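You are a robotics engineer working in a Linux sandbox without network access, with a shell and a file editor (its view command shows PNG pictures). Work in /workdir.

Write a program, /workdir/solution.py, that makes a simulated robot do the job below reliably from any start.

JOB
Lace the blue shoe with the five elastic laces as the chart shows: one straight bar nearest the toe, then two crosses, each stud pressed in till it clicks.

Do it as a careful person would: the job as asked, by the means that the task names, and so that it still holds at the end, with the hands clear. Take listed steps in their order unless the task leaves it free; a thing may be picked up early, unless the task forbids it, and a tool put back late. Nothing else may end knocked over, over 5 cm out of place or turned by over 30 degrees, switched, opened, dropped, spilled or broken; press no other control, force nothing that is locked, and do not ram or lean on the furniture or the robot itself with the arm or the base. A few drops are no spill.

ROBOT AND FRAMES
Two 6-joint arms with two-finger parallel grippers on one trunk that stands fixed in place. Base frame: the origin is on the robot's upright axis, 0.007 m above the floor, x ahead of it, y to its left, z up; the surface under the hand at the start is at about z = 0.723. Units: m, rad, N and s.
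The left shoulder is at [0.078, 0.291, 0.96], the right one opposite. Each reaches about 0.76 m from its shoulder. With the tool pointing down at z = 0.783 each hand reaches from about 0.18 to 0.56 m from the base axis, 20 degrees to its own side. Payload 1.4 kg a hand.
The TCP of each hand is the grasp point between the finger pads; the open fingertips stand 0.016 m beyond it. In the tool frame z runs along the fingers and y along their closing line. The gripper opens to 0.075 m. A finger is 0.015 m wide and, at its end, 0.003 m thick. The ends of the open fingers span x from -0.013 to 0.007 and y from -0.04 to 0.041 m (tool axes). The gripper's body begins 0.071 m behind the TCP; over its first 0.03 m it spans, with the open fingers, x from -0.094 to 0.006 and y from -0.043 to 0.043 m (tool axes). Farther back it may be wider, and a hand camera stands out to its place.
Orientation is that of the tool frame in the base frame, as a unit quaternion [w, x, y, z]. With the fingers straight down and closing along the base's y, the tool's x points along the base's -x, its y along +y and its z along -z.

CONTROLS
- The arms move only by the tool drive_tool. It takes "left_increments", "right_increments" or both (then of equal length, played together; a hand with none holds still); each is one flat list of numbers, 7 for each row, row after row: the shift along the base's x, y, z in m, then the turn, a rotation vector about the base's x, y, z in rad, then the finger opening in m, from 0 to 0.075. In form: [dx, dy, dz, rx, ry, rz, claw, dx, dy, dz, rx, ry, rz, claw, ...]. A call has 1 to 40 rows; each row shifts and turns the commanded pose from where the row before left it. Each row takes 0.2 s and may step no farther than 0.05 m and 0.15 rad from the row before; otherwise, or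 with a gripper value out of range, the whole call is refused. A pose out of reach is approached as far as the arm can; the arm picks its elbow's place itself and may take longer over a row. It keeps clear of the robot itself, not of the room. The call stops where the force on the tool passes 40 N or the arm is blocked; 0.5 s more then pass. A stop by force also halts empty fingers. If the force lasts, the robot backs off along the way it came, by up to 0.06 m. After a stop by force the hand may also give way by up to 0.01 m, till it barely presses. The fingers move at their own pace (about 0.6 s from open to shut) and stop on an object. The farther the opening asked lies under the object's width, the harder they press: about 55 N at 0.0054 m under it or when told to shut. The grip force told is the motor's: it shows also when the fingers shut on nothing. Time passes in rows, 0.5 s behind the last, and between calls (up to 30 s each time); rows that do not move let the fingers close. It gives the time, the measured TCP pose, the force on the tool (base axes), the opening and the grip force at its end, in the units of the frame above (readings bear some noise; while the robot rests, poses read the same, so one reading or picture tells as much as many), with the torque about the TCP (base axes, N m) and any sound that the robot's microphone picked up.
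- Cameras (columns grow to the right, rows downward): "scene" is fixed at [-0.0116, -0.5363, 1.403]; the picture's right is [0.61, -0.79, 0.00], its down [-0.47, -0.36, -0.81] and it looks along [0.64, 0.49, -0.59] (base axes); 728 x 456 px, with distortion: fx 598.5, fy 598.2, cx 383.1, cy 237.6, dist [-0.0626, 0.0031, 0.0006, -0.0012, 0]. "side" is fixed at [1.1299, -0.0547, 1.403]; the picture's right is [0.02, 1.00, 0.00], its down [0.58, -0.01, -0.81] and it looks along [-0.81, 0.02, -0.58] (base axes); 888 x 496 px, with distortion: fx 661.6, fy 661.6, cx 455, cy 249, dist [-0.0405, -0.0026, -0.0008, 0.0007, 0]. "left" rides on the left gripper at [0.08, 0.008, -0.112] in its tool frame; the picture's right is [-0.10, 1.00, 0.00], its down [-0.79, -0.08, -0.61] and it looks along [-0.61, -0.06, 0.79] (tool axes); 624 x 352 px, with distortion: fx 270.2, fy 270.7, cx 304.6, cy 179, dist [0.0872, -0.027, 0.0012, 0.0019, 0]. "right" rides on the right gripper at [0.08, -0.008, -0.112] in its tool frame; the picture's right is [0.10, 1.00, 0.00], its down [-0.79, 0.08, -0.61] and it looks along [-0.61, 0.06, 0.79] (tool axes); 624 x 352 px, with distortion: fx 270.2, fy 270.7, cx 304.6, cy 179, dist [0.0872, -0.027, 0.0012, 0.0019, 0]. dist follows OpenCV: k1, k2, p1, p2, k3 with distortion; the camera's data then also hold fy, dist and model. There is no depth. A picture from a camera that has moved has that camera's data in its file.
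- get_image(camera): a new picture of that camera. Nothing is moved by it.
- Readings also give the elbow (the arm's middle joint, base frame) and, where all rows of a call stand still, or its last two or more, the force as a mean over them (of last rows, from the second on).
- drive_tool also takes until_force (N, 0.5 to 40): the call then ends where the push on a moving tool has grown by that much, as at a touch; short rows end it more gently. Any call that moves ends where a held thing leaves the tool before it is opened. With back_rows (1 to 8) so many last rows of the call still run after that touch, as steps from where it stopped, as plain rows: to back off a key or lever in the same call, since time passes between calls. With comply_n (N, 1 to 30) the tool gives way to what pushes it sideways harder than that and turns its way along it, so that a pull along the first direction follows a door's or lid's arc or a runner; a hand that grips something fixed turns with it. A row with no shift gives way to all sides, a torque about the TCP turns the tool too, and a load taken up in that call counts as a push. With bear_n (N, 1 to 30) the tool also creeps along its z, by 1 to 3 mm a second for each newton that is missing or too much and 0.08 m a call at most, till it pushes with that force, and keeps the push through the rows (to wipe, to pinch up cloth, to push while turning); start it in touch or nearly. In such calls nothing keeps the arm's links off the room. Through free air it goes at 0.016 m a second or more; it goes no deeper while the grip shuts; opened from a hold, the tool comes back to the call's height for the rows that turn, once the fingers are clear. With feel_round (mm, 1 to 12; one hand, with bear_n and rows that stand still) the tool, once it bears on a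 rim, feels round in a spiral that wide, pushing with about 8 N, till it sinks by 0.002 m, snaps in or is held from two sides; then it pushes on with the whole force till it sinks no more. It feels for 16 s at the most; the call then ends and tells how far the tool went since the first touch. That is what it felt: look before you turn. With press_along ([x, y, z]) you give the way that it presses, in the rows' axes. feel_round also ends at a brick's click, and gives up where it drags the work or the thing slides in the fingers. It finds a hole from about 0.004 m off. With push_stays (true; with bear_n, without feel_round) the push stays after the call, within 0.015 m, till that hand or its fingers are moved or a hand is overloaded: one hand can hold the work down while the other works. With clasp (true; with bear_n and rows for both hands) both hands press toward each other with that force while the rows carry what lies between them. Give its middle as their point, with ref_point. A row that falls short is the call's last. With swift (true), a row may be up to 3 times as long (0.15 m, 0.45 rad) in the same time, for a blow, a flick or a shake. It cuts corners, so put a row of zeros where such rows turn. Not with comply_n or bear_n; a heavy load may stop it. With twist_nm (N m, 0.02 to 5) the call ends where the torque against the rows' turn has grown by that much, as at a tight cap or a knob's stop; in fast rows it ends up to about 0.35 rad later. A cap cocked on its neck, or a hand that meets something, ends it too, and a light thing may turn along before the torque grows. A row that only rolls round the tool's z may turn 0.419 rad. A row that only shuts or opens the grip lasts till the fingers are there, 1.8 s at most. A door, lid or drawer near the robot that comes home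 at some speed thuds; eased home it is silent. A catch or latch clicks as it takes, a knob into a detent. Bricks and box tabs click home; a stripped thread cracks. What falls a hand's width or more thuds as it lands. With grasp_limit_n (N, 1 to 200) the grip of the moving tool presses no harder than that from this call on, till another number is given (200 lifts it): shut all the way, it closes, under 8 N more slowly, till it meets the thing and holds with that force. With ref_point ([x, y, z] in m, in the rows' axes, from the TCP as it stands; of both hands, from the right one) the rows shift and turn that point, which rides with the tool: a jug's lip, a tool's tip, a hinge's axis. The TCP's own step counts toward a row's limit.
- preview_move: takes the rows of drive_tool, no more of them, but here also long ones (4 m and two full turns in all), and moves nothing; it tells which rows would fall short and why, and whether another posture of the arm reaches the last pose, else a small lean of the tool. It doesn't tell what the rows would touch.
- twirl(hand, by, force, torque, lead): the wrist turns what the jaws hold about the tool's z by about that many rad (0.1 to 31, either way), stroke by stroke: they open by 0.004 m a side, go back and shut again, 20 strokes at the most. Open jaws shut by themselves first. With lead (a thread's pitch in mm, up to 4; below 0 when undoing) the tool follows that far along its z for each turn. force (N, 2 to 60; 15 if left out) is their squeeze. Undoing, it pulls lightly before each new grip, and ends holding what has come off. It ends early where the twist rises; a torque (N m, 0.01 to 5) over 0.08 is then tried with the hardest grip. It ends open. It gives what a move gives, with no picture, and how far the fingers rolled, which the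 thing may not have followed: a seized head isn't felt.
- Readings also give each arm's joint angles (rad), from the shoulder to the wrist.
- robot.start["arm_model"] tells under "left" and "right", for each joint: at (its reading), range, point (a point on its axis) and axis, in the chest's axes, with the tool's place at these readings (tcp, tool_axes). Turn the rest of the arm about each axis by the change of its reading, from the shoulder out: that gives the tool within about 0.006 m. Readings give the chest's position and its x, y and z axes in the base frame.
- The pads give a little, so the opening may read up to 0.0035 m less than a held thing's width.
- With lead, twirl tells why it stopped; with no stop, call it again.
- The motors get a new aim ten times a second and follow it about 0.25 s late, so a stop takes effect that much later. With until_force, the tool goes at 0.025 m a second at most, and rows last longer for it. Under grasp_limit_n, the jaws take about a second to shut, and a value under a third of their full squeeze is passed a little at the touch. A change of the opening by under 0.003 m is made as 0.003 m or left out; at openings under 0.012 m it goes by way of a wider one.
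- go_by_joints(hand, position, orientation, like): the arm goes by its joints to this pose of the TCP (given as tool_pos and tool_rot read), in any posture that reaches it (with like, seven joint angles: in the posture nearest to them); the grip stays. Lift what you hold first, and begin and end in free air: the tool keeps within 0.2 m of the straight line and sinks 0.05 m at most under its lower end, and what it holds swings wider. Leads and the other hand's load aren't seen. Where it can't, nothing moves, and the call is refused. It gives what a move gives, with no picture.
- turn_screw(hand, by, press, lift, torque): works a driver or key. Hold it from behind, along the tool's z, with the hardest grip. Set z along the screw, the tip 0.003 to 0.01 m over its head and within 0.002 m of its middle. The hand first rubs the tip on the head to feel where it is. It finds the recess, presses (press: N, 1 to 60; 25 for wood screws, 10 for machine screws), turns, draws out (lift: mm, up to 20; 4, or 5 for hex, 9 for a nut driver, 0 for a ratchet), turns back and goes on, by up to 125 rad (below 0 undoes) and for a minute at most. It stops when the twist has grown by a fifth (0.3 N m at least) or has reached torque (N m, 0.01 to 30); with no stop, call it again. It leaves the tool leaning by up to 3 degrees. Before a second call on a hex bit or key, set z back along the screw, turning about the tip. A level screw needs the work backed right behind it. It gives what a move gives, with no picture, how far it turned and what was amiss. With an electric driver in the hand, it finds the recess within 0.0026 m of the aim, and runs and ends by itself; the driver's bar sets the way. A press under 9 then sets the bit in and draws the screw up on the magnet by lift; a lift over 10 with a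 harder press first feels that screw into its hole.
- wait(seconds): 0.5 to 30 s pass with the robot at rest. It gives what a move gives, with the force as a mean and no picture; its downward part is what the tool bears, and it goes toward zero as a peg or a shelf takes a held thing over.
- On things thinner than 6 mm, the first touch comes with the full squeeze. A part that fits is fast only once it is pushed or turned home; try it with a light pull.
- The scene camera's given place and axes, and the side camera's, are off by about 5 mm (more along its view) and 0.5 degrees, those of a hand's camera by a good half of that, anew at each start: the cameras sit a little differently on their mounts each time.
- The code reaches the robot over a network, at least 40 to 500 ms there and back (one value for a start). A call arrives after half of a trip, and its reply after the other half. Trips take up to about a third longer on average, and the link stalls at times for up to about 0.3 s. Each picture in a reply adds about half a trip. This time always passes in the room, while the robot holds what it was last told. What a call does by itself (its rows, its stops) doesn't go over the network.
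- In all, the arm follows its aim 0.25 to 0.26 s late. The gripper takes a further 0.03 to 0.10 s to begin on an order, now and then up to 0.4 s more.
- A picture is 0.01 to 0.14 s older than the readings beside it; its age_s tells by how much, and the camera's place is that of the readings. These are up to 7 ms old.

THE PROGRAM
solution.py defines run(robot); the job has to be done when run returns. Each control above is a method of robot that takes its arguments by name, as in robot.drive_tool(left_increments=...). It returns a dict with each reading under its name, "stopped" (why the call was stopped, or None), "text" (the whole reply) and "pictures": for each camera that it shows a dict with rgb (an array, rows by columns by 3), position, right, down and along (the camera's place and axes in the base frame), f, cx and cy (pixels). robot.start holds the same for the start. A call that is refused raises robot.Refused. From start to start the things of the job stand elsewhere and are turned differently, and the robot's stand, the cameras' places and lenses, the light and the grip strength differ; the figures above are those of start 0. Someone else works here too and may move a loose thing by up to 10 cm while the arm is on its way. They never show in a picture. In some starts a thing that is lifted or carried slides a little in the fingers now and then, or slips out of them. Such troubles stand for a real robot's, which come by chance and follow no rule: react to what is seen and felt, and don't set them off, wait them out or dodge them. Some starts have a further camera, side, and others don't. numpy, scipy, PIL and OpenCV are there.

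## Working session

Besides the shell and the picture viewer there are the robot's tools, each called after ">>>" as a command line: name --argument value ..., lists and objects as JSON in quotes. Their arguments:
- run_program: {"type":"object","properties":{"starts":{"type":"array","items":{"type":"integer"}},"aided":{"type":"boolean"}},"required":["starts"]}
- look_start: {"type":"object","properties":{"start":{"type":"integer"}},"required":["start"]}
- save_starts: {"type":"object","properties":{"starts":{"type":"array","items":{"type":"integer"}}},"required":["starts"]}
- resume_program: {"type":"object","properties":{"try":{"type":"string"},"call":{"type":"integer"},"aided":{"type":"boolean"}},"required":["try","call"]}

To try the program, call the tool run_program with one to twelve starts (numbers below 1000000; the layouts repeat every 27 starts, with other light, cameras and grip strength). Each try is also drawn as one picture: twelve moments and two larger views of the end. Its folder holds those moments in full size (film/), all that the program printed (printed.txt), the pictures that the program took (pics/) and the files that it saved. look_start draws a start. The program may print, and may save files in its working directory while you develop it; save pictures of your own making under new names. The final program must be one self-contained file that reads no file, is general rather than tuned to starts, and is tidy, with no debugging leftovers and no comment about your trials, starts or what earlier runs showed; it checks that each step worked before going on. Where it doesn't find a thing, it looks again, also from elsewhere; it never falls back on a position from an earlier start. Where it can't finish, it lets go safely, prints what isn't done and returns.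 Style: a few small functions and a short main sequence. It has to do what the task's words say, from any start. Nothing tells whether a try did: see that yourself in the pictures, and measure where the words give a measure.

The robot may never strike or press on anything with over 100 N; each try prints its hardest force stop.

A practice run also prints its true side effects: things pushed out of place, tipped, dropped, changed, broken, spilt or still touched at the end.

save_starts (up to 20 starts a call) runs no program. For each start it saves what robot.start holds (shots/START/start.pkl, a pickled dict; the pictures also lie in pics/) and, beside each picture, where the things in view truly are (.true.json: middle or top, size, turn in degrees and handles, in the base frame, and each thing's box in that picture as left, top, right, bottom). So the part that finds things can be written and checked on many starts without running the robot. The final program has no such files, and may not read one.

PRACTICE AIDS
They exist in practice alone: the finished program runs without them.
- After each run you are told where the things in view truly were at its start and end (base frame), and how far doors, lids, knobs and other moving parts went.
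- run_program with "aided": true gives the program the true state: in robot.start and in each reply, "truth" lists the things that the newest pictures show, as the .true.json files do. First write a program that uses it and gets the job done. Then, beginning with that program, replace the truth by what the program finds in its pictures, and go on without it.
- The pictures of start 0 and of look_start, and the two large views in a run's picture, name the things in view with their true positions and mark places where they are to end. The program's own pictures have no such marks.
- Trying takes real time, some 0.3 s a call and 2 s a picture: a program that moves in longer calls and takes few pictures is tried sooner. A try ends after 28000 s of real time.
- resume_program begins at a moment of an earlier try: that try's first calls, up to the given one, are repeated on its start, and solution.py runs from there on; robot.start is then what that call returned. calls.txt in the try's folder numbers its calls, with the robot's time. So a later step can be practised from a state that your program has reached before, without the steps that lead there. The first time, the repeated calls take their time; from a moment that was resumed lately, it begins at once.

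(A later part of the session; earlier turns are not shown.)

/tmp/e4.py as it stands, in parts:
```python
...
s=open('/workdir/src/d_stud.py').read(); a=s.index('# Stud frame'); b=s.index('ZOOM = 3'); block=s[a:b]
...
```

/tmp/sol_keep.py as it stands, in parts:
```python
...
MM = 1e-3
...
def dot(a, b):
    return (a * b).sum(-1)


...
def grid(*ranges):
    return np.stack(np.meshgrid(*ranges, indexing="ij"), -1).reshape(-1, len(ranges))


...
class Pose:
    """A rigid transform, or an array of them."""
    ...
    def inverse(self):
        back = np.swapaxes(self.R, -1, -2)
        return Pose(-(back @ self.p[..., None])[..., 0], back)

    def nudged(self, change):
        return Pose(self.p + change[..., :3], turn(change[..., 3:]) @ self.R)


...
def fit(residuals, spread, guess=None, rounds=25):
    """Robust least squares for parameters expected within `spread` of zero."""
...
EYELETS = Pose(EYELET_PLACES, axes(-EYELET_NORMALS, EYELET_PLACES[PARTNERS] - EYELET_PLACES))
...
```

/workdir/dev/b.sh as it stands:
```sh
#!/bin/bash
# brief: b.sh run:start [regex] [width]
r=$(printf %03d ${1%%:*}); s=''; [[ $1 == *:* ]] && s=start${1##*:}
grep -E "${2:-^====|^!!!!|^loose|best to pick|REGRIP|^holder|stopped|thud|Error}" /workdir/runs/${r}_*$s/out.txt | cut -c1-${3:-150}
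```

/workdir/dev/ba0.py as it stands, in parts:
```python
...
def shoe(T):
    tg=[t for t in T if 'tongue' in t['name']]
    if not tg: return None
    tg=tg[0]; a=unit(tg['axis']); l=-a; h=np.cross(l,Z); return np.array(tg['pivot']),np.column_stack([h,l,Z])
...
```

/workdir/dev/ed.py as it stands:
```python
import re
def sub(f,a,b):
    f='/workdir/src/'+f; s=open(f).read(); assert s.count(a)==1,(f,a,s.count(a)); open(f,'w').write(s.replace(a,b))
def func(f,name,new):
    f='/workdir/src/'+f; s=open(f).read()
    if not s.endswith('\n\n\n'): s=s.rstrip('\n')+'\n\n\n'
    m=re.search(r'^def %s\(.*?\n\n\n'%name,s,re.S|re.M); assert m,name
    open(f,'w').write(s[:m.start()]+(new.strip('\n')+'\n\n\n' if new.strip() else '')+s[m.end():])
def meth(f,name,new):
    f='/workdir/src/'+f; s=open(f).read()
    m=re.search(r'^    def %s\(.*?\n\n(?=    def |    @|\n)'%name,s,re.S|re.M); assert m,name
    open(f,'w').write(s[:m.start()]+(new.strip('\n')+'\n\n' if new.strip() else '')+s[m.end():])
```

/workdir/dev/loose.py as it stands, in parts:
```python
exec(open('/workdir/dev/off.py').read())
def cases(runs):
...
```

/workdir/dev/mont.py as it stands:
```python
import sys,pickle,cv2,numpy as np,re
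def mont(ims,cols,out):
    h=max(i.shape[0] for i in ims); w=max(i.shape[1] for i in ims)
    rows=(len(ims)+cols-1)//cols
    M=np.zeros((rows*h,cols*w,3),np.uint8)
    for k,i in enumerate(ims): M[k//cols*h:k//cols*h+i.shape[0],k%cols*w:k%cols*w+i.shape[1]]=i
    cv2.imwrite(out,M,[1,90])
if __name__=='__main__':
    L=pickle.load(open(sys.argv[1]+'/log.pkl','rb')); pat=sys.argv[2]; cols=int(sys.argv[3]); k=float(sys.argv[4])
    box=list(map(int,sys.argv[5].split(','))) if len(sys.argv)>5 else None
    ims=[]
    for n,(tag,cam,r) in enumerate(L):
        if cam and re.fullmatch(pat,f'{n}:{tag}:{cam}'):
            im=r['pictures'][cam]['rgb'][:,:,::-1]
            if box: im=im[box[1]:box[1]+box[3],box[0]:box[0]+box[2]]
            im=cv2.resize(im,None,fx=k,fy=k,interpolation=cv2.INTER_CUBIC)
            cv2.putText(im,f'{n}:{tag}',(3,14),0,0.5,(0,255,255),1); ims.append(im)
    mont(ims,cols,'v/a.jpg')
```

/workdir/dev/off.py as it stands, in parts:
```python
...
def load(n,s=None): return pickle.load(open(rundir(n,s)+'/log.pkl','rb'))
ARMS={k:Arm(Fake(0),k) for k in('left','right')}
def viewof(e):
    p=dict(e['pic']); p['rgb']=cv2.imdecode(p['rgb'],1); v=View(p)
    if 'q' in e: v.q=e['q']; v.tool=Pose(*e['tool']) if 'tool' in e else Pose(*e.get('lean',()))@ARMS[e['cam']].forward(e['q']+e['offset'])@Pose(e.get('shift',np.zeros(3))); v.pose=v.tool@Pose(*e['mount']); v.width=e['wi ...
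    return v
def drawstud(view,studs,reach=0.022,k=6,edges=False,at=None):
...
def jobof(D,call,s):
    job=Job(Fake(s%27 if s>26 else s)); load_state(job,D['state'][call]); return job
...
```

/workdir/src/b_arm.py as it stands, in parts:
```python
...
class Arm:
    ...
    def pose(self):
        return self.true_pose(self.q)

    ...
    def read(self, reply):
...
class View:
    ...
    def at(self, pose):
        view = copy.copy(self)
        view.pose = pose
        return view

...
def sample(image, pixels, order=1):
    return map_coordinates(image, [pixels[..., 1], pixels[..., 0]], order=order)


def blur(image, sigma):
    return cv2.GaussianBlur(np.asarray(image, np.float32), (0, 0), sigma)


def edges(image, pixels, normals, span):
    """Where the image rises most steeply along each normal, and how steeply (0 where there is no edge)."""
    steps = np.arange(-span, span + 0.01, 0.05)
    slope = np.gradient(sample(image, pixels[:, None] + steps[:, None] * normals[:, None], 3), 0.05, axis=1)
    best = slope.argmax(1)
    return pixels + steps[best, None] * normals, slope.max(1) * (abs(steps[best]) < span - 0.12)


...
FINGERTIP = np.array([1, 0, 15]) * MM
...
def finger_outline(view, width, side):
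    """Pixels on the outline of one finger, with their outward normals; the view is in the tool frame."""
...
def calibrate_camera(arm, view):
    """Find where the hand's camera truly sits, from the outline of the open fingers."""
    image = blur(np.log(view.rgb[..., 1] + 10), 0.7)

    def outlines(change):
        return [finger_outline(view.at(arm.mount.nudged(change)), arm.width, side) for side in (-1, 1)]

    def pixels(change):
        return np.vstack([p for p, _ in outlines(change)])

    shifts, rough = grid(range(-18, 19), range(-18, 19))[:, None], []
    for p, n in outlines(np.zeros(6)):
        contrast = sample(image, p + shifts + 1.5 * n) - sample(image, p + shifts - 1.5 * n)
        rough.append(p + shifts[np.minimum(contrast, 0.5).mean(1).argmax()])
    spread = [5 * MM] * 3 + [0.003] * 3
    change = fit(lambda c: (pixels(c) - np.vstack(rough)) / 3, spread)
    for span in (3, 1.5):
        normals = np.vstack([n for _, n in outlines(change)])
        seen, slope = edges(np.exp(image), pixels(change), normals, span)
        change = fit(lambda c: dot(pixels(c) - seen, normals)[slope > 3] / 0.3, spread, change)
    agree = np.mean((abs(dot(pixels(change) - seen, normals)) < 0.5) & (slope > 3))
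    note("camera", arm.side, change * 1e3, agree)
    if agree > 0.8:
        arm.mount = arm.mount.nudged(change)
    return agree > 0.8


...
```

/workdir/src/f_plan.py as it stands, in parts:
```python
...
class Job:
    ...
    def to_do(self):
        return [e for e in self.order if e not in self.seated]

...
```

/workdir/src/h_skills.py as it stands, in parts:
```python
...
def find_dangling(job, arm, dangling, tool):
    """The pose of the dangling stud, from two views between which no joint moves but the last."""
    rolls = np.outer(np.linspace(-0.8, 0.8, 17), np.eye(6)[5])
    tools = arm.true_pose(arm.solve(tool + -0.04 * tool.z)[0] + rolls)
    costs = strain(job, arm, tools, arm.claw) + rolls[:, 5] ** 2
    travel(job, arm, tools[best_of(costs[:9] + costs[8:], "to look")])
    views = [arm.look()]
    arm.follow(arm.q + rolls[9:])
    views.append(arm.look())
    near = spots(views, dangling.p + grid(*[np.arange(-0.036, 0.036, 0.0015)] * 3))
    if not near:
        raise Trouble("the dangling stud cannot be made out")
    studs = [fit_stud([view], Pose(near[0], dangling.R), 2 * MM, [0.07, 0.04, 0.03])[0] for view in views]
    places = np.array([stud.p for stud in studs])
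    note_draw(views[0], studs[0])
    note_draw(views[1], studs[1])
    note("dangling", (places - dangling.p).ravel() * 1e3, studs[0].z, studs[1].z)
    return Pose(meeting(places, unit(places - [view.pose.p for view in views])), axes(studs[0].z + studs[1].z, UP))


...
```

View /workdir/v/a.jpg

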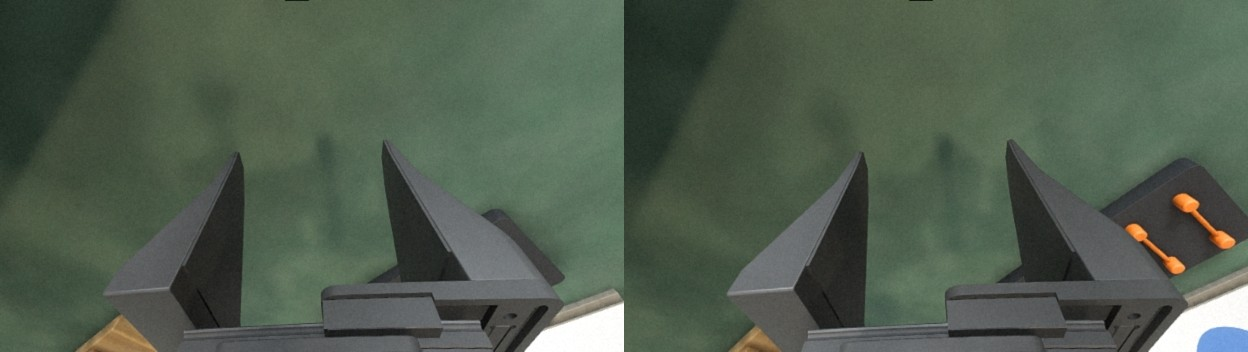

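```bash
cd /workdir && cat > /tmp/t0.py <<'E'
exec(open('/workdir/dev/off.py').read())
C=[]
for d in sorted(glob.glob('runs/04[236]_*')):
    try: D=pickle.load(open(d+'/log.pkl','rb'))
    except Exception: continue
    C+=[(d[5:],e) for e in D['log'] if e['tag']=='peek<find_work']
pickle.dump(C,open('/tmp/cal.pkl','wb'))
E
python /tmp/t0.py; cat > /tmp/t.py <<'E'
exec(open('/workdir/dev/off.py').read())
C=pickle.load(open('/tmp/cal.pkl','rb'))
RES=[]
def note(*a): RES.append(a)
def cal2(arm, view, k=0.85, sig=0.9, tol=0.7):
    image = blur(view.rgb @ [0, 1, -k], sig)
    def outlines(change):
        return [finger_outline(view.at(arm.mount.nudged(change)), arm.width, side) for side in (-1, 1)]
    def pixels(change):
        return np.vstack([p for p, _ in outlines(change)])
    shifts, rough = grid(range(-18, 19), range(-18, 19))[:, None], []
    for p, n in outlines(np.zeros(6)):
        contrast = sample(image, p + shifts + 1.5 * n) - sample(image, p + shifts - 1.5 * n)
        rough.append(p + shifts[np.minimum(contrast, 20).mean(1).argmax()])
    spread = [5 * MM] * 3 + [0.003] * 3
    change = fit(lambda c: (pixels(c) - np.vstack(rough)) / 3, spread)
    for span in (3, 1.5):
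        normals = np.vstack([n for _, n in outlines(change)])
        seen, slope = edges(image, pixels(change), normals, span)
        change = fit(lambda c: dot(pixels(c) - seen, normals)[slope > 1] / 0.3, spread, change)
    return change, np.mean((abs(dot(pixels(change) - seen, normals)) < tol) & (slope > 1))
out=[]
for name,e in C:
    arm=ARMS[e['cam']]; arm.mount=M=Pose(*e['mount']); arm.width=e['width']; v=viewof(e)
    r=[cal2(arm,v,k) for k in (0.6,0.85)]
    calibrate_camera(arm,v); c0,a0=RES[-1][2]/1e3,RES[-1][3]
    tip=lambda c:M.nudged(c).inverse()(FINGERTIP)*1e3
    out.append(np.r_[a0,r[0][1],r[1][1],tip(r[0][0])-tip(c0),tip(r[1][0])-tip(c0)])
    if a0<0.8 or min(r[0][1],r[1][1])<0.85: print(name,e['cam'],out[-1], tip(r[1][0])-tip(0*c0))
out=np.array(out); g=out[out[:,0]>0.8]; print(len(g),g.mean(0),g.std(0))
E
python /tmp/t.py
```

```text
043_start45 right [ 0.72  0.73  0.73 -0.01  0.15 -0.19 -0.01  0.16 -0.2 ] [ 0.38  2.19 -2.17]
046_start45 right [ 0.71  0.74  0.73 -0.03  0.21 -0.22 -0.02  0.19 -0.19] [ 0.29  2.11 -2.23]
046_start48 right [ 0.79  0.92  0.94  0.08  0.08 -0.06  0.11  0.01 -0.13] [-0.01  0.36 -0.69]
046_start50 left [ 0.77  0.99  1.   -0.01  0.13 -0.14 -0.03  0.16 -0.14] [ 1.46  1.51 -3.61]
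046_start50 left [ 0.44  0.9   0.96 -0.19 -3.04  2.64 -0.08 -2.89  2.55] [ 1.46  1.51 -3.78]
046_start50 left [ 0.3   0.93  1.    0.47 -2.92 -1.2   0.49 -2.68 -1.19] [ 1.53  1.46 -3.7 ]
046_start50 left [ 0.25  0.82  0.94 -0.17 -4.7   2.21 -0.07 -4.62  2.05] [ 1.5   1.38 -3.62]
48 [ 0.94  0.97  0.97 -0.    0.14 -0.17 -0.01  0.14 -0.21] [0.05 0.03 0.03 0.02 0.03 0.04 0.03 0.05 0.06]
```

```bash
cd /workdir && cat > /tmp/e.py <<'E'
exec(open('/workdir/dev/ed.py').read())
sub('b_arm.py','''from the outline of the open fingers."""
    image = blur(np.log(view.rgb[..., 1] + 10), 0.7)''','''from the outline of the open fingers against the green table."""
    image = blur(view.rgb @ [0, 1, -0.85], 0.9)''')
sub('b_arm.py','np.minimum(contrast, 0.5).mean(1)','np.minimum(contrast, 20).mean(1)')
sub('b_arm.py','edges(np.exp(image), pixels(change)','edges(image, pixels(change)')
sub('b_arm.py','[slope > 3] / 0.3','[slope > 1] / 0.3')
sub('b_arm.py','normals)) < 0.5) & (slope > 3))','normals)) < 0.7) & (slope > 1))')
E
python /tmp/e.py; dev/b.sh 46:45 "STATE|^aim|entered|pressed|PEG|^held|^grasp|TROUBLE|^loose|^shoe|ERR|doubt" 170 | awk '/STATE.*\[5, 0, 7, 1, 6, 2\]/{f=1} f' | awk '{gsub(/ +/," ")}1' | grep -v "^ *if TROUBLES" | cut -c1-140
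```

```text
==== STATE 359 seated [5, 0, 7, 1, 6, 2]
grasp [ 0.91 0. 15.54] [0.57 0. 0.82] [-0.82 0. 0.57] reach 0.223 0.0 [-0. -0. -1.]
held [ 1.91 0. 16.13] [ 0.58 -0. 0.82] 0.235 moved 0.8
 ERR true-believed [-2.44 0.49 0.72] tilt 0 vs 0
==== STATE 374 seated [5, 0, 7, 1, 6, 2]
held [ 1.57 0. 15.92] [ 0.58 -0. 0.82] 0.444 moved -0.4
 ERR true-believed [0.51 1.41 0.03] tilt 9 vs 9
grasp [ 0.27 1.93 14.85] [0.15 0.1 0.98] [ 0.27 -0.96 0.05] reach 0.171 -0.068 [ 0.64 -0. -0.77]
held [ 0.94 -0. 15.88] [0.15 0. 0.99] 0.367 moved 1.6
 ERR true-believed [-5.85 -4.15 2.38] tilt 101 vs 101
==== STATE 394 seated [5, 0, 7, 1, 6, 2]
held [-0.03 0. 17.04] [0.15 0. 0.99] 0.389 moved -0.2
 ERR true-believed [-1.07 0.12 -3.65] tilt 49 vs 48
aim 9 [8, 9] [-0.33 0.12 -0.29] cost 0.226 home True turn [0. 0. 0.] 
 PEG true [ 0.11 0.1 -11.67] mine [ -0.37 -0.28 -10.29] tilt 49 of 49 yaw 169.0 of 56 shoe [ 505. -192. 800.] w 0.01
entered [-0.79 5.15 2.12]
 PEG true [-1.53 7.33 0.12] mine [-0.85 5.63 2.1 ] tilt 50 of 49 yaw 171.0 of 56 shoe [ 505. -192. 800.] w 0.01
pressed [ 0. 16.] [-2.89 2.47 3.4 ]
 PEG true [-3.63 7.99 1.2 ] mine [-3.6 8.13 5.51] tilt 50 of 49 yaw 170.0 of 56 shoe [ 505. -192. 800.] w 0.01
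shoe [3, 9] [10, 11, 12, 15, 16, 17] [ 0.59 -0.37 0.03] 0.071 [0.25 0.21 1.45 1.07 1.1 1.3 1.6 1.91]
==== STATE 408 seated [5, 0, 7, 1, 6, 2]
loose [61.37 32.48 35.89] [ 0.75 -0.55 -0.37] [-0.37 -0.81 0.46] 0.99
 ERR true-believed [-0.62 -1.52 -2.93] tilt 70 vs 68
grasp [ 0.96 0. 15.75] [0.17 0. 0.98] [ 0.49 -0.87 -0.09] reach 0.169 -0.0 [-0. 0. -1.]
held [ 0.6 0. 15.58] [0.17 0. 0.99] 0.284 moved 0.4
 ERR true-believed [-4.73 1.06 -2.89] tilt 72 vs 68
==== STATE 431 seated [5, 0, 7, 1, 6, 2]
held [ 0.6 0. 15.58] [0.17 0. 0.99] 0.402 moved 0.0
 ERR true-believed [-1.58 0.3 -3.03] tilt 52 vs 48
aim 9 [8] [-0.5 -0.08 -0.26] cost 0.115 home True turn [0. 0. 0.] 
 PEG true [ 1.79 2.34 -5.18] mine [ 1.96 2.7 -4.65] tilt 52 of 49 yaw 137.0 of 56 shoe [ 505. -192. 800.] w 0.01
entered [-0.39 1.13 0.58]
 PEG true [-1.41 2.55 -1.34] mine [-0.18 1.65 0.6 ] tilt 52 of 49 yaw 138.0 of 56 shoe [ 505. -192. 800.] w 0.01
pressed [ 0. 16.] [0.36 1.51 4.39]
 PEG true [0.84 2.03 0.56] mine [0.16 3.13 4.99] tilt 52 of 49 yaw 138.0 of 56 shoe [ 505. -192. 800.] w 0.01
pressed [ 0. 24.] [0.23 2.14 9.37]
 PEG true [0.49 1.4 3.95] mine [0.01 3.75 9.98] tilt 53 of 49 yaw 138.0 of 56 shoe [ 505. -192. 800.] w 0.01
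shoe [3, 8] [10, 11, 12, 15, 16, 17, 19] [-0.02 -0.16 0.02] 0.149 [0.36 0.47 1.37 0.83 1.5 1.07 1.46 1.93 1.06]
==== STATE 443 seated [5, 0, 7, 1, 6, 2, 9]
doubtful 0.689 4
 ERR true-believed [-1.02 -1.78 -4.11] tilt 96 vs 17
loose [43.09 -2.38 28.19] [ 0.36 -0.93 0. ] [-0.64 -0.25 -0.73] 0.774
 ERR true-believed [-1.91 -0.3 -2.05] tilt 96 vs 90
grasp [ 0.89 0. 17.16] [-0.77 0. 0.64] [ 0.17 -0.97 0.2 ] reach 0.205 -0.0 [-0.34 -0. -0.94]
held [ 1.94 -0. 17.93] [-0.77 0. 0.64] 0.17 moved 1.2
 ERR true-believed [0.3 2.99 0.31] tilt 95 vs 90
==== STATE 467 seated [5, 0, 7, 1, 6, 2, 9]
held [ 2.11 -0. 18.04] [-0.77 0. 0.64] 0.314 moved 0.2
 ERR true-believed [-1.24 -1.42 -0.63] tilt 19 vs 20
aim 3 [4] [-1.62 -1.43 -0.15] cost 2.81 home False turn [-10.47 -18.13 59.37] 
 PEG true [14.2 -7.77 0.87] mine [14.48 -9.51 -1.51] tilt 19 of 38 yaw 140.0 of -94 shoe [ 503. -192. 800.] w 0.01
!!!! TROUBLE something is in the way of the right hand settle<insert<seat
shoe [3] [10, 11, 12, 15, 16, 17, 19] [-1.59 -0.42 0.02] -0.646 [0.71 1.23 1.16 1.44 1.21 1.2 1.2 1.12]
==== STATE 483 seated [5, 0, 7, 1, 6, 2, 9]
loose [25.85 1.21 21.14] [-0.18 0.37 -0.91] [0.8 0.59 0.08] 0.213
loose [26.46 0.93 20.45] [ 0.21 -0.39 0.89] [0.46 0.85 0.27] 0.915
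 ERR true-believed [2.5 0.97 0.68] tilt 153 vs 153
grasp [ 3.06 0. 14.59] [-0.77 0. -0.64] [ 0.32 0.87 -0.38] reach 1.382 2.0 [-0.34 0. -0.94]
!!!! TROUBLE something is in the way of the right hand settle<close_on<take_loose<take_from_shoe<advance<lace
==== STATE 527 seated [5, 0, 7, 1, 6, 2, 9]
doubtful 0.563 4
 ERR true-believed [ 2.27 -0.78 -0.78] tilt 105 vs 98
loose [24.38 2.83 16.93] [ 0.54 -0.83 0.16] [0.58 0.5 0.64] 0.777
 ERR true-believed [ 2.08 0.23 -0.94] tilt 104 vs 99
grasp [ 2.79 0. 14.72] [-0.87 0. 0.5 ] [0. 1. 0.] reach 2.004 -2.0 [-0. -0. -1.]
held [ 4.73 -0. 15.38] [-0.86 -0. 0.51] 0.33 moved 0.6
 ERR true-believed [ 2.78 2.19 -1.53] tilt 104 vs 99
==== STATE 557 seated [5, 0, 7, 1, 6, 2, 9]
held [ 5.24 -0. 15.69] [-0.86 -0. 0.51] 0.298 moved 0.6
 ERR true-believed [ 2.17 1.7 -1.26] tilt 55 vs 48
aim 3 [8] [1.3 1.17 0.26] cost 4.015 home False turn [-50.77 -29.31 27.37] 
 PEG true [ 3.94 -7.06 -9.21] mine [ 5.37 -6.61 -7.31] tilt 55 of 38 yaw -63.0 of -95 shoe [ 504. -189. 800.] w 0.01
entered [-0.68 -1.38 0.06]
 PEG true [ 3.76 -6.28 2.29] mine [ 5.31 -5.13 4.62] tilt 54 of 38 yaw -63.0 of -95 shoe [ 504. -189. 800.] w 0.01
shoe [4, 8] [10, 11, 12, 15, 16, 17, 19] [1.64 1.88 0.02] -1.385 [0.25 0.56 1.31 0.86 2.42 1.47 0.97 1.42 1.7 ]
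==== STATE 569 seated [5, 0, 7, 1, 6, 2, 9]
loose [ 40.61 -15.98 40.48] [ 0.91 -0.4 -0.09] [-0.41 -0.87 -0.26] 0.932
loose [35.9 -1.53 22.26] [ 0.09 0.99 -0.15] [ 0.77 -0.16 -0.61] 0.393
loose [ 40.29 -16.38 41.16] [ 0.88 -0.48 -0.05] [-0.48 -0.86 -0.17] 0.984
doubtful 0.555 2
loose [38.15 -1.46 20.9 ] [ 0.45 0.68 -0.58] [-0.55 0.72 0.43] 0.558
loose [28.92 19.47 28.29] [-0.75 -0.27 -0.61] [ 0.44 -0.88 -0.15] 0.643
!!!! TROUBLE there is no room to look best_of<peek<find_loose<take_from_shoe<advance<lace
==== STATE 605 seated [5, 0, 7, 1, 6, 2, 9]
loose [ 40.58 -15.66 40.79] [ 0.88 -0.48 -0.02] [-0.48 -0.87 -0.16] 0.963
 ERR true-believed [-1.71 -0.72 -1.31] tilt 86 vs 89
grasp [ 1.26 0. 17.49] [-0.71 0. 0.71] [ 0.5 -0.71 0.5 ] reach 0.324 -0.0 [-0. -0. -1.]
held [ 1.38 -0. 17.76] [-0.71 -0. 0.71] 0.298 moved 0.4
 ERR true-believed [-1.26 1.47 -2.73] tilt 87 vs 89
==== STATE 626 seated [5, 0, 7, 1, 6, 2, 9]
held [ 1.38 -0. 17.76] [-0.71 -0. 0.71] 0.257 moved 0.0
 ERR true-believed [ 2.11 -1.44 1.67] tilt 18 vs 17
aim 3 [4] [ 2.09 -8.53 -0.18] cost 2.899 home False turn [ 28.03 -16.18 -29.21] 
 PEG true [ 6.78 -2.59 -3.79] mine [ 0.11 3.55 -11.65] tilt 18 of 43 yaw -111.0 of -96 shoe [ 506. -195. 805.] w 0.01
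entered [ 6.67 -2.98 1.88]
 PEG true [ 3.91 3.76 -0.3 ] mine [ 2.86 3.9 -0.88] tilt 18 of 38 yaw -111.0 of -95 shoe [ 504. -190. 800.] w 0.01
shoe [3, 8] [10, 11, 12, 15, 16, 17, 19] [-0.23 -0.61 0.03] 0.576 [0.42 0.61 1.11 1.12 1.88 1.32 1.59 1.66 1.32]
==== STATE 639 seated [5, 0, 7, 1, 6, 2, 9]
loose [ 62. -24.37 47.95] [-0.55 0.24 -0.8 ] [-0.75 0.28 0.6 ] 1.02
 ERR true-believed [ 1.39 2.25 -1.59] tilt 41 vs 37
grasp [ 1.35 0. 15.26] [0.77 0. 0.64] [ 0.56 0.5 -0.66] reach 0.102 0.0 [-0. -0. -1.]
held [ 1.52 0. 14.91] [ 0.77 -0. 0.64] 0.48 moved -0.2
 ERR true-believed [-1.1 2.61 -1.56] tilt 40 vs 37
==== STATE 662 seated [5, 0, 7, 1, 6, 2, 9]
held [ 1.69 0. 15.02] [ 0.77 -0. 0.64] 0.549 moved 0.2
 ERR true-believed [ 4.33 1.85 -2.63] tilt 42 vs 39
aim 3 [8] [-0.14 -2.74 0.21] cost 1.946 home True turn [ 6. -0. -0.] 
 PEG true [13.63 1.66 -6.23] mine [11.14 2.34 -7.85] tilt 42 of 38 yaw -169.0 of -95 shoe [ 504. -190. 800.] w 0.01
!!!! TROUBLE something is in the way of the right hand settle<insert<seat
shoe [8] [10, 11, 12, 15, 16, 17, 19] [-0.9 -0.27 0.01] 0.135 [0.52 1.13 1.1 1.5 1.13 1.6 1.21 1. ]
==== STATE 677 seated [5, 0, 7, 1, 6, 2, 9]
loose [ 47.09 -24.88 40.69] [-0.35 0.92 0.16] [-0.48 -0.04 -0.87] 0.934
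 ERR true-believed [-0.85 -0.8 1.03] tilt 94 vs 99
grasp [ 8. 0. 13.] [1. 0. 0.] [-0. -0.87 0.5 ] reach 1.738 0.0 [ 0. -0. -1.]
!!!! TROUBLE something is in the way of the right hand settle<close_on<take_loose<take_from_shoe<advance<lace
==== STATE 708 seated [5, 0, 7, 1, 6, 2, 9]
loose [ 46.81 -22.25 41.36] [-0.26 0.95 -0.18] [-0.51 -0.3 -0.81] 0.955
 ERR true-believed [-1.79 -0.69 0.99] tilt 79 vs 79
grasp [ 6.84 0. 16.24] [0.87 0. 0.5 ] [ 0.25 -0.87 -0.43] reach 2.189 -2.0 [-0. -0. -1.]
held [ 8.84 -0. 17.15] [0.87 0. 0.5 ] 0.285 moved 1.0
 ERR true-believed [0.19 1.16 0.84] tilt 72 vs 79
==== STATE 730 seated [5, 0, 7, 1, 6, 2, 9]
held [ 9.18 -0. 17.36] [0.87 0. 0.5 ] 0.376 moved 0.4
 ERR true-believed [ 4.41 -0.11 -4.03] tilt 52 vs 52
aim 3 [8] [ 0.72 -1.76 0.12] cost 4.035 home False turn [ 5.42 20.22 -59.37] 
 PEG true [ 8.55 1.93 -2.34] mine [ 5.58 2.71 -2.23] tilt 52 of 38 yaw 162.0 of -95 shoe [ 504. -190. 800.] w 0.01
!!!! TROUBLE something is in the way of the right hand settle<insert<seat
shoe [4, 8] [10, 11, 12, 15, 16, 17, 19] [ 0.92 -0.14 0.03] -0.054 [1.17 0.14 1.4 1.03 1.8 1.38 1.66 1.57 1.49]
==== STATE 745 seated [5, 0, 7, 1, 6, 2, 9]
loose [ 47.61 -26.31 40.06] [-0.49 0.85 0.2 ] [-0.85 -0.41 -0.34] 0.926
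 ERR true-believed [-2.35 0.01 0.97] tilt 97 vs 101
grasp [ 7.86 0. 13.95] [0.98 0. 0.17] [ 0.04 -0.97 -0.25] reach 0.429 -0.0 [ 0. -0. -1.]
held [ 8.96 0. 14.17] [0.99 0. 0.17] 0.465 moved 0.4
 ERR true-believed [1.32 2.53 0.31] tilt 100 vs 101
==== STATE 766 seated [5, 0, 7, 1, 6, 2, 9]
!!!! TROUBLE the stud cannot be brought to its eyelet in this grip insert<seat
shoe [4, 8] [10, 11, 12, 15, 16, 17, 19] [ 0.35 -0.04 0.02] -0.092 [0.29 0.54 1.55 1.11 1.85 1.21 1.55 1.53 1.44]
==== STATE 772 seated [5, 0, 7, 1, 6, 2, 9]
loose [ 47.59 -27.01 39.21] [-0.51 0.85 0.13] [-0.65 -0.29 -0.7 ] 0.941
 ERR true-believed [-1.91 -0.57 0.87] tilt 95 vs 97
grasp [ 7.45 0. 15.1 ] [0.94 0. 0.34] [-0. -1. 0.] reach 0.362 -0.0 [-0. -0. -1.]
held [ 6.53 0. 15.48] [ 0.94 -0. 0.35] 0.468 moved 0.0
 ERR true-believed [1.96 1.97 0.31] tilt 98 vs 98
==== STATE 797 seated [5, 0, 7, 1, 6, 2, 9]
!!!! TROUBLE the stud cannot be brought to its eyelet in this grip insert<seat
shoe [8] [10, 11, 12, 15, 16, 17, 19] [-0.4 0.08 0.02] 0.098 [0.69 1.65 1.22 2.11 1.19 1.5 1.45 1.29]
==== STATE 803 seated [5, 0, 7, 1, 6, 2, 9]
loose [ 45.58 -21.64 40.39] [-0.46 0.88 -0.11] [-0.84 -0.4 0.36] 0.967
 ERR true-believed [-1.01 2.13 0.52] tilt 80 vs 84
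grasp [ 7.14 0. 15.67] [0.91 0. 0.42] [ 0.42 0. -0.91] reach 2.596 -2.0 [-0. 0. -1.]
!!!! TROUBLE something is in the way of the right hand settle<close_on<take_loose<take_from_shoe<advance<lace
==== STATE 836 seated [5, 0, 7, 1, 6, 2, 9]
loose [ 46.09 -21.37 40.96] [-0.45 0.89 -0.08] [-0.75 -0.43 -0.5 ] 0.914
 ERR true-believed [-1.43 0.29 0.61] tilt 80 vs 85
grasp [ 7.45 0. 15.1 ] [0.94 0. 0.34] [-0.09 -0.97 0.24] reach 3.006 2.0 [ 0.34 0. -0.94]
!!!! TROUBLE the right hand holds no stud check_held<close_on<take_loose<take_from_shoe<advance<lace
```

```bash
cd /workdir && cat > dev/att.py <<'E'
# attempts per eyelet: att.py runglob
import glob,re,sys,collections
for f in sorted(glob.glob(f'/workdir/runs/{sys.argv[1]}_*/out.txt')):
    B=open(f).read().split('==== STATE ')[1:]; per=collections.OrderedDict()
    for b in B:
        n=len(eval(re.search(r'seated (\[.*?\])',b)[1])); s=per.setdefault(n,[None,''])
        m=re.search(r'^aim (\d).*home (\w+)(.*)',b,re.M); t=re.search(r'TROUBLE (.*)',b)
        if m: s[0]=m[1]
        if t: t=t[1]; s[1]+=('W' if 'insert' in t else 'w') if 'in the way' in t else 'e' if 'holds no' in t else 'g' if 'this grip' in t else 'n' if 'made out' in t else 'r' if 'no room' in t else 'S' if 'stopped' in t else '?'
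        elif m: s[1]+='.' if 'snap' in b else 'a' if m[2]=='False' else 'P'
    print(f.split('/')[3].replace('start',''),' '.join(f'{e}{s:<3}' for e,s in per.values()))
E
python dev/att.py "04[236]"; cat dev/crops.py
```

```text
042_33 0.   5.   2.   6.   1.   7wa. 4.   8a.  3.   9aewwww
042_34 5.   0.   7.   1.   6w.  2a.  9.   3a.  8.   4a. 
042_35 0w.  5.   2.   6.   1.   7.   4.   8.   3.   9a. 
042_37 0.   5.   2.   6.   1.   7aP. 4.   8.   3.   9.  
042_38 0.   5.   2.   6.   1.   7a.  4.   8.   3.   9a. 
042_40 5.   0.   7.   1.   6.   2a.  9.   3aa. 8.   4aP.
043_33 0.   5.   2.   6.   1.   7a.  4.   8.   3.   9eggwa.
043_39 5.   0.   7.   1.   6.   2a.  9.   3a.  8.   4a. 
043_41 0.   5.   2.   6.   1.   7a.  4.   8.   3.   9wwwwa.
043_42 0.   5.PPPPP
043_43 5.   0.   7.   1a.  6.   2a.  9.   3a.  8.   4a. 
043_44 5.   0.   7.   1.   6.   2a.  9.   3a.  8.   4a. 
043_45 5.   0.   Nonerrr
043_46 5.   0.   7.   1.   6.   2a.  9PWSSSnn
046_42 0.   5a.  2.   6a.  1.   7a.  4e.  8.   3.   9a. 
046_45 5.   0.   7.   1.   6.   2a.  9P.  3WwaraWwWggwe
046_46 5.   0.   7.   1.   6.   2a.  9.   3.   8.   4a. 
046_47 5.   0P.  7.   1.   6.   2a.  9.   3aa. 8n.  4ga.
046_48 0.   5.   2.   6P.  1.   7aP. 4.   8.   3.   9a. 
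046_49 5.   0.   7.   1.   6.   2a.  9.   3.   8.   4ga.
046_50 
046_51 5.   0a.  7.   1.   6.   2a.  9.   3aa. 8.   4a. 
046_52 0.   5.   2.   6a.  1.   7ea. 4.   8.   3.   NonewweSwerrr
046_53 5.   0.   7.   1.   6.   2.   9.   3aa. 8.   4ga.
046_54 5.   0.   7.   1a.  6.   2a.  9.   3.   8.   4a. 
046_55 5.   0.   7.   1.   6.   2a.  9.   3aa. 8.   4a. 
# crops.py run:start lo hi [reach] [cols] -> v/a.jpg
exec(open('/workdir/dev/off.py').read())
a=sys.argv[1].split(':'); D=load(a[0],a[1] if len(a)>1 else None); ims=[]
reach=float(sys.argv[4]) if len(sys.argv)>4 else 0.04
for e in D['log']:
    if int(sys.argv[2])<=e['call']<=int(sys.argv[3]) and 'q' in e:
        v=viewof(e)
        if e.get('draw') and 'check_shoe' not in e['tag']:
            p,R,sp,sR=e['draw'][0]; im=drawstud(v.at(Pose(p,R)),[Pose(sp,sR)],reach)
        else: im=drawstud(v,[],reach*1.5,at=v.tool(FINGERTIP+0.04*SIGHT))
        cv2.putText(im,f"{e['call']} {e['tag'][:24]}",(3,14),0,0.45,(0,255,255),1); ims.append(cv2.resize(im,(260,260),interpolation=cv2.INTER_AREA))
mont(ims,int(sys.argv[5]) if len(sys.argv)>5 else min(7,len(ims)),'v/a.jpg'); print(len(ims))
```

```bash
cd /workdir && cat > dev/lo.py <<'E'
# first loose pose per second stud, mirrored so that the anchor is at -y
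import glob,re,sys,collections,numpy as np
R=collections.defaultdict(list)
for f in sorted(glob.glob(f'/workdir/runs/{sys.argv[1]}_*/out.txt')):
    B=open(f).read().split('==== STATE ')[1:]; seen=set()
    for b in B:
        S=eval(re.search(r'seated (\[.*?\])',b)[1]); n=len(S)
        L=re.findall(r'^loose \[(.*?)\] \[(.*?)\] \[(.*?)\] (\S+)',b,re.M)
        if n%2 and L and n not in seen:
            seen.add(n); m=np.array([1,-1 if S[0]==5 else 1,1]); p,z,x=[np.array(v.split(),float)*m for v in L[-1][:3]]
            k=sum(len(eval(re.search(r'seated (\[.*?\])',c)[1]))==n and 'loose' in c for c in B)
            R[n].append('%s%s(%.0f %.0f %.0f|%.1f %.1f %.1f)x%d'%(f.split('/')[3][1:].replace('start',''),'m'*(S[0]==5),*p,*z,k))
for n in sorted(R): print(n,' '.join(R[n]).replace('0.','.'))
E
python dev/lo.py "04[236]"; python dev/crops.py 46:52 545 560 0.04 5; dev/b.sh 46:52 "STATE|^aim|entered|^grasp|TROUBLE|^loose|stopped" 170 | awk '/STATE.*8, 3\]/{f=1} f' | awk '{gsub(/ +/," ")}1' | grep -v "^ *if TROUBLES" | cut -c1-130
```

```text
1 42_33(0 39 12|-.5 -.2 -.8)x1 42_34m(-2 38 11|-.5 -.4 -.7)x1 42_35(-5 37 10|-.5 -.3 -.8)x1 42_37(-4 38 10|-.5 -.5 -.7)x1 42_38(-3 37 10|-.5 -.4 -.8)x1 42_40m(3 39 13|-.6 -.3 -.7)x1 43_33(-5 37 10|-.5 -.3 -.8)x1 43_39m(3 39 12|-.6 -.3 -.8)x1 43_41(-5 38 10|-.5 -.3 -.8)x1 43_42(-1 38 11|-.5 -.4 -.8)x6 43_43m(-2 39 11|-.6 -.4 -.7)x1 43_44m(1 39 12|-.6 -.3 -.8)x1 43_45m(15 39 16|-.4 -.2 -.9)x1 43_46m(10 39 14|-.5 -.2 -.9)x1 46_42(-13 35 7|1.0 .2 .1)x2 46_45m(-4 37 11|-.5 -.3 -.8)x1 46_46m(-6 37 10|-.6 -.5 -.6)x1 46_47m(-4 38 10|-.4 -.3 -.8)x2 46_48(-5 37 10|-.4 -.3 -.8)x1 46_49m(-6 37 10|-.6 -.5 -.7)x1 46_51m(-3 37 9|-.9 -.4 -.1)x2 46_52(-1 38 11|-.5 -.3 -.8)x1 46_53m(-5 38 10|-.5 -.4 -.8)x1 46_54m(-5 38 9|-.5 -.4 -.8)x1 46_55m(-1 39 11|-.6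 -.4 -.8)x1
3 42_33(16 32 21|.8 .2 -.6)x1 42_34m(29 36 25|-.4 -.2 -.9)x1 42_35(28 36 22|-.6 -.7 -.5)x1 42_37(27 34 23|-.4 -.2 -.9)x1 42_38(25 33 23|-.1 .1 -1.0)x1 42_40m(31 37 23|-.6 -.3 -.7)x1 43_33(21 33 22|.4 .2 -.9)x1 43_39m(29 35 25|-.4 -.2 -.9)x1 43_41(32 35 25|-.3 -.2 -.9)x1 43_43m(29 38 23|-.6 -.4 -.7)x2 43_44m(19 35 21|-.5 -.6 -.7)x1 43_46m(33 35 27|-.3 -.1 -.9)x1 46_42(19 34 19|1.0 .1 .2)x2 46_45m(27 34 25|-.2 -.1 -1.0)x1 46_46m(26 34 25|-.2 -.1 -1.0)x1 46_47m(29 34 25|-.4 -.2 -.9)x1 46_48(24 36 21|-.6 -.6 -.6)x2 46_49m(17 33 22|-.4 -.5 -.8)x1 46_51m(27 35 24|-.5 -.3 -.8)x1 46_52(22 35 21|-.5 -.6 -.6)x2 46_53m(15 34 20|-.5 -.6 -.7)x1 46_54m(24 36 21|-.5 -.6 -.6)x2 46_55m(28 35 24|-.5 -.3 -.8)x1
5 42_33(25 36 20|1.0 .1 .1)x3 42_34m(30 37 21|-.9 -.3 -.1)x2 42_35(28 36 22|-.6 -.6 -.6)x1 42_37(32 36 20|-.9 -.3 -.2)x3 42_38(29 36 22|-.5 -.6 -.6)x2 42_40m(29 35 23|-.9 -.3 -.1)x2 43_33(28 37 21|-.6 -.6 -.6)x2 43_39m(28 38 23|-.5 -.5 -.7)x2 43_41(31 35 22|-.9 -.2 -.2)x2 43_43m(30 36 21|-1.0 -.2 -.1)x2 43_44m(27 37 22|-.6 -.6 -.6)x2 43_46m(29 36 21|-1.0 -.3 -.1)x2 46_42(10 35 15|1.0 .2 .1)x2 46_45m(30 35 23|-1.0 -.2 -.1)x2 46_46m(27 36 23|-.6 -.6 -.6)x2 46_47m(32 34 23|-1.0 -.2 -.2)x2 46_48(28 37 21|-.6 -.5 -.6)x3 46_49m(30 36 20|-1.0 -.3 -.1)x2 46_51m(31 35 23|-1.0 -.2 -.1)x2 46_52(29 37 22|-.6 -.5 -.6)x3 46_53m(28 36 23|-.6 -.5 -.6)x1 46_54m(29 37 22|-.6 -.5 -.7)x2 46_55m(30 36 24|-.6 -.5 -.6)x2
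7 42_33(73 24 51|-.4 -.2 -.9)x2 42_34m(65 34 36|-.6 -.3 -.8)x2 42_35(61 33 36|-.2 -.1 -1.0)x1 42_37(60 26 45|.7 -.1 -.7)x1 42_38(64 33 36|-.4 -.2 -.9)x1 42_40m(49 30 34|-1.0 -.2 -.1)x3 43_33(61 33 36|-.3 -.2 -.9)x1 43_39m(65 33 37|-.6 -.2 -.8)x2 43_41(64 33 35|-.5 -.3 -.8)x1 43_43m(70 34 35|-1.0 -.1 -.0)x2 43_44m(65 34 37|-.5 -.3 -.8)x2 46_42(57 32 36|.6 -.2 -.8)x1 46_45m(43 2 28|.4 .9 .0)x12 46_46m(64 34 37|-.6 -.3 -.8)x1 46_47m(70 33 35|-1.0 -.1 .1)x3 46_48(52 32 36|.7 -.2 -.7)x1 46_49m(64 33 37|-.4 -.2 -.9)x1 46_51m(70 32 35|-1.0 -.1 .0)x3 46_52(58 33 38|.4 -.4 -.8)x1 46_53m(66 34 34|-1.0 -.1 .1)x3 46_54m(66 33 36|-.4 -.2 -.9)x1 46_55m(66 32 35|-.9 -.3 .2)x3
9 42_33(66 33 37|-.6 -.4 -.7)x6 42_34m(67 33 37|-.7 -.5 -.4)x2 42_35(68 33 35|-1.0 -.2 .1)x2 42_37(71 23 49|-.1 -.0 -1.0)x1 42_38(63 32 36|-.6 -.4 -.7)x2 42_40m(66 33 38|-.7 -.5 -.6)x3 43_33(60 35 31|1.0 -.0 .2)x6 43_39m(67 33 37|-.7 -.5 -.6)x2 43_41(64 30 40|.8 -.6 .1)x6 43_43m(67 34 37|-.7 -.5 -.5)x2 43_44m(66 34 38|-.7 -.5 -.6)x2 46_42(61 35 32|-.4 -.3 -.9)x2 46_46m(70 32 36|-1.0 -.1 -.0)x2 46_47m(70 33 35|-1.0 -.1 .1)x3 46_48(60 36 32|-.5 -.3 -.8)x2 46_49m(70 32 36|-1.0 -.1 -.0)x3 46_51m(67 33 38|-.7 -.5 -.5)x2 46_52(63 30 40|.8 -.6 .1)x9 46_53m(66 34 33|-1.0 -.0 -.1)x3 46_54m(67 34 37|-.7 -.4 -.6)x2 46_55m(66 34 37|-.7 -.5 -.6)x2
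==== STATE 520 seated [0, 5, 2, 6, 1, 7, 4, 8, 3]
loose [63.49 29.89 40.49] [ 0.82 -0.56 0.13] [-0.45 -0.76 -0.47] 0.903
grasp [ 3.31 0. 15.44] [-0.71 0. 0.71] [ 0.68 -0.26 0.68] reach 4.993 2.0 [ 0. -0. -1.]
!!!! TROUBLE something is in the way of the right hand settle<close_on<take_loose<take_from_shoe<advance<lace
==== STATE 560 seated [0, 5, 2, 6, 1, 7, 4, 8, 3]
loose [64.64 29.64 40.25] [ 0.79 -0.59 0.14] [-0.5 -0.76 -0.42] 0.872
grasp [ 3.46 0. 15.53] [-0.64 0. 0.77] [ 0.66 -0.5 0.56] reach 5.409 0.0 [-0.34 0. -0.94]
!!!! TROUBLE something is in the way of the right hand settle<close_on<take_loose<take_from_shoe<advance<lace
==== STATE 603 seated [0, 5, 2, 6, 1, 7, 4, 8, 3]
loose [63.27 34.02 31.22] [ 0.89 -0.2 0.42] [-0.27 -0.95 0.13] 0.921
grasp [ 0.89 0. 17.16] [-0.77 0. 0.64] [ 0.32 -0.87 0.38] reach 1.912 -2.0 [ 0. -0. -1.]
!!!! TROUBLE the right hand holds no stud check_held<close_on<take_loose<take_from_shoe<advance<lace
==== STATE 631 seated [0, 5, 2, 6, 1, 7, 4, 8, 3]
loose [66.36 33.39 32.25] [ 0.8 -0.23 0.56] [-0.37 -0.92 0.16] 0.883
grasp [ 2.14 0. 13.38] [0.98 0. 0.17] [-0.12 0.71 0.7 ] reach 1.788 2.0 [-0.87 0. -0.5 ]
==== STATE 656 seated [0, 5, 2, 6, 1, 7, 4, 8, 3]
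 [657] r t=1781.1 lag [-274 -412 259 -307 -991 165] F [5.1, 2.3, -0.1] w 0.008 0.0 stopped in row 7 (right hand): the force on the
!!!! TROUBLE the right arm was stopped drive<follow<travel<lay_anew<insert<seat
==== STATE 663 seated [0, 5, 2, 6, 1, 7, 4, 8, 3]
loose [85.91 -6.91 44.16] [ 0.5 0.66 -0.56] [-0.71 0.68 0.18] 0.783
grasp [ 1.04 0. 15.75] [-0.17 0. 0.98] [-0.25 0.97 -0.04] reach 0.595 -2.0 [-0. -0. -1.]
!!!! TROUBLE something is in the way of the right hand settle<close_on<take_loose<take_from_shoe<advance<lace
==== STATE 700 seated [0, 5, 2, 6, 1, 7, 4, 8, 3]
loose [85.89 -6.37 44.56] [ 0.53 0.67 -0.52] [-0.75 0.66 0.08] 0.739
grasp [ 1.58 0. 15.05] [0.82 0. 0.57] [ 0.29 -0.87 -0.41] reach 0.505 0.0 [ 0. 0. -1.]
!!!! TROUBLE the right hand holds no stud check_held<close_on<take_loose<take_from_shoe<advance<lace
==== STATE 736 seated [0, 5, 2, 6, 1, 7, 4, 8, 3]
loose [ 97.91 -12.05 37.71] [0.49 0.87 0.03] [-0.87 0.49 -0.02] 0.36
loose [35.34 2.8 19.45] [ 0.27 -0.87 -0.41] [-0.66 -0.48 0.58] 0.431
loose [42.9 -2.29 56.33] [ 0.46 -0.36 -0.81] [ 0.42 0.89 -0.16] 0.178
loose [ 30.64 -14.29 27.58] [ 0.01 0.73 -0.68] [-0.1 -0.68 -0.73] 0.278
loose [ 31.67 -16.01 27.75] [-0.01 0.69 -0.73] [-0.85 -0.39 -0.36] 0.667
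loose [34.65 5.78 19.82] [ 0.86 -0.04 0.51] [ 0.22 -0.87 -0.44] 0.484
loose [ 60.58 -20.83 42.38] [-0.73 -0.67 0.12] [ 0.55 -0.48 0.68] 0.702
loose [ 79.79 -28.75 32.51] [ 0.59 0.67 -0.45] [-0.67 0.72 0.19] 0.344
!!!! TROUBLE there is no room to look best_of<peek<find_loose<take_from_shoe<advance<lace
==== STATE 770 seated [0, 5, 2, 6, 1, 7, 4, 8, 3]
loose [ 98.5 -12.23 37.47] [0.49 0.87 0. ] [-0.87 0.49 -0.01] 0.364
loose [35.76 1.07 17.88] [ 0.26 -0.92 -0.29] [-0.64 -0.39 0.66] 0.401
loose [ 31. -14.16 27.77] [ 0.38 -0.21 -0.9 ] [ 0.09 0.98 -0.19] 0.233
loose [33.53 5.68 21.19] [ 0.79 -0.41 0.46] [-0.4 -0.91 -0.12] 0.473
loose [ 31.11 -16.75 28.72] [-0.05 0.69 -0.72] [-0.34 -0.69 -0.64] 0.662
loose [ 60.97 -21.66 41.65] [ 0.95 0.31 -0.05] [ 0.24 -0.58 0.78] 0.701
loose [ 79.48 -28.3 32.79] [ 0.59 0.67 -0.44] [-0.69 0.71 0.15] 0.328
!!!! TROUBLE there is no room to look best_of<peek<find_loose<take_from_shoe<advance<lace
==== STATE 804 seated [0, 5, 2, 6, 1, 7, 4, 8, 3]
loose [ 97.62 -12.21 37.99] [ 0.43 0.9 -0.02] [-0.9 0.43 0.07] 0.38
loose [35.74 2.76 18.23] [ 0.44 -0.58 -0.69] [-0.45 -0.8 0.4 ] 0.387
loose [ 30.74 -14.33 26.78] [ 0.53 -0.58 -0.62] [ 0.65 -0.19 0.74] 0.275
loose [ 86.13 -37.12 21.48] [ 0.59 0.32 -0.74] [-0.8 0.2 -0.56] -0.166
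loose [ 64.23 -15. 40.12] [ 0.12 -0.95 0.28] [-0.99 -0.09 0.09] 0.437
loose [ 29.01 -17.08 29.03] [ 0.98 -0.14 0.14] [-0.19 -0.47 0.86] 0.639
loose [33.57 5.8 20.77] [ 0.87 -0.33 0.37] [-0.36 -0.93 0.02] 0.454
loose [ 79.17 -28.86 32.28] [ 0.6 0.66 -0.45] [-0.64 0.73 0.23] 0.338
!!!! TROUBLE there is no room to look best_of<peek<find_loose<take_from_shoe<advance<laceTraceback (most recent call last):
  File "/workdir/dev/crops.py", line 12, in <module>
    mont(ims,int(sys.argv[5]) if len(sys.argv)>5 else min(7,len(ims)),'v/a.jpg'); print(len(ims))
    ~~~~^^^^^^^^^^^^^^^^^^^^^^^^^^^^^^^^^^^^^^^^^^^^^^^^^^^^^^^^^^^^^^^^^^^^^^^^
  File "/workdir/dev/mont.py", line 3, in mont
    h=max(i.shape[0] for i in ims); w=max(i.shape[1] for i in ims)
ValueError: max() iterable argument is empty
```

```bash
cd /workdir && cat > dev/lv.py <<'E'
# lv.py run:start calls... : first views of find_loose / aim views after each state call
exec(open('/workdir/dev/off.py').read())
a=sys.argv[1].split(':'); D=load(*a); ims=[]
for c in sys.argv[2:]:
    c,k=(c.split('+')+[0])[:2]; job=jobof(D,int(c),int(a[1])); e=[e for e in D['log'] if e['call']>int(c) and 'q' in e][int(k)]; v=viewof(e)
    S=[]
    if e.get('draw') and 'check_shoe' not in e['tag']:
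        p,R,sp,sR=e['draw'][0]; S=[v.pose@Pose(p,R).inverse()@Pose(sp,sR)]
    im=drawstud(v,S,0.042,at=job.shoe(EYELETS.p[job.to_do[0]]*[0.9,0.2,1]))
    cv2.putText(im,f"{e['call']} {e['tag'][:18]}",(3,14),0,0.45,(0,255,255),1); ims.append(im)
mont(ims,min(len(ims),5),'v/a.jpg')
E
python dev/lv.py 46:45 394 408 431 443 443+1 467 483 557 569 626 639 662 677 730 772
```

```text
(no output)
```

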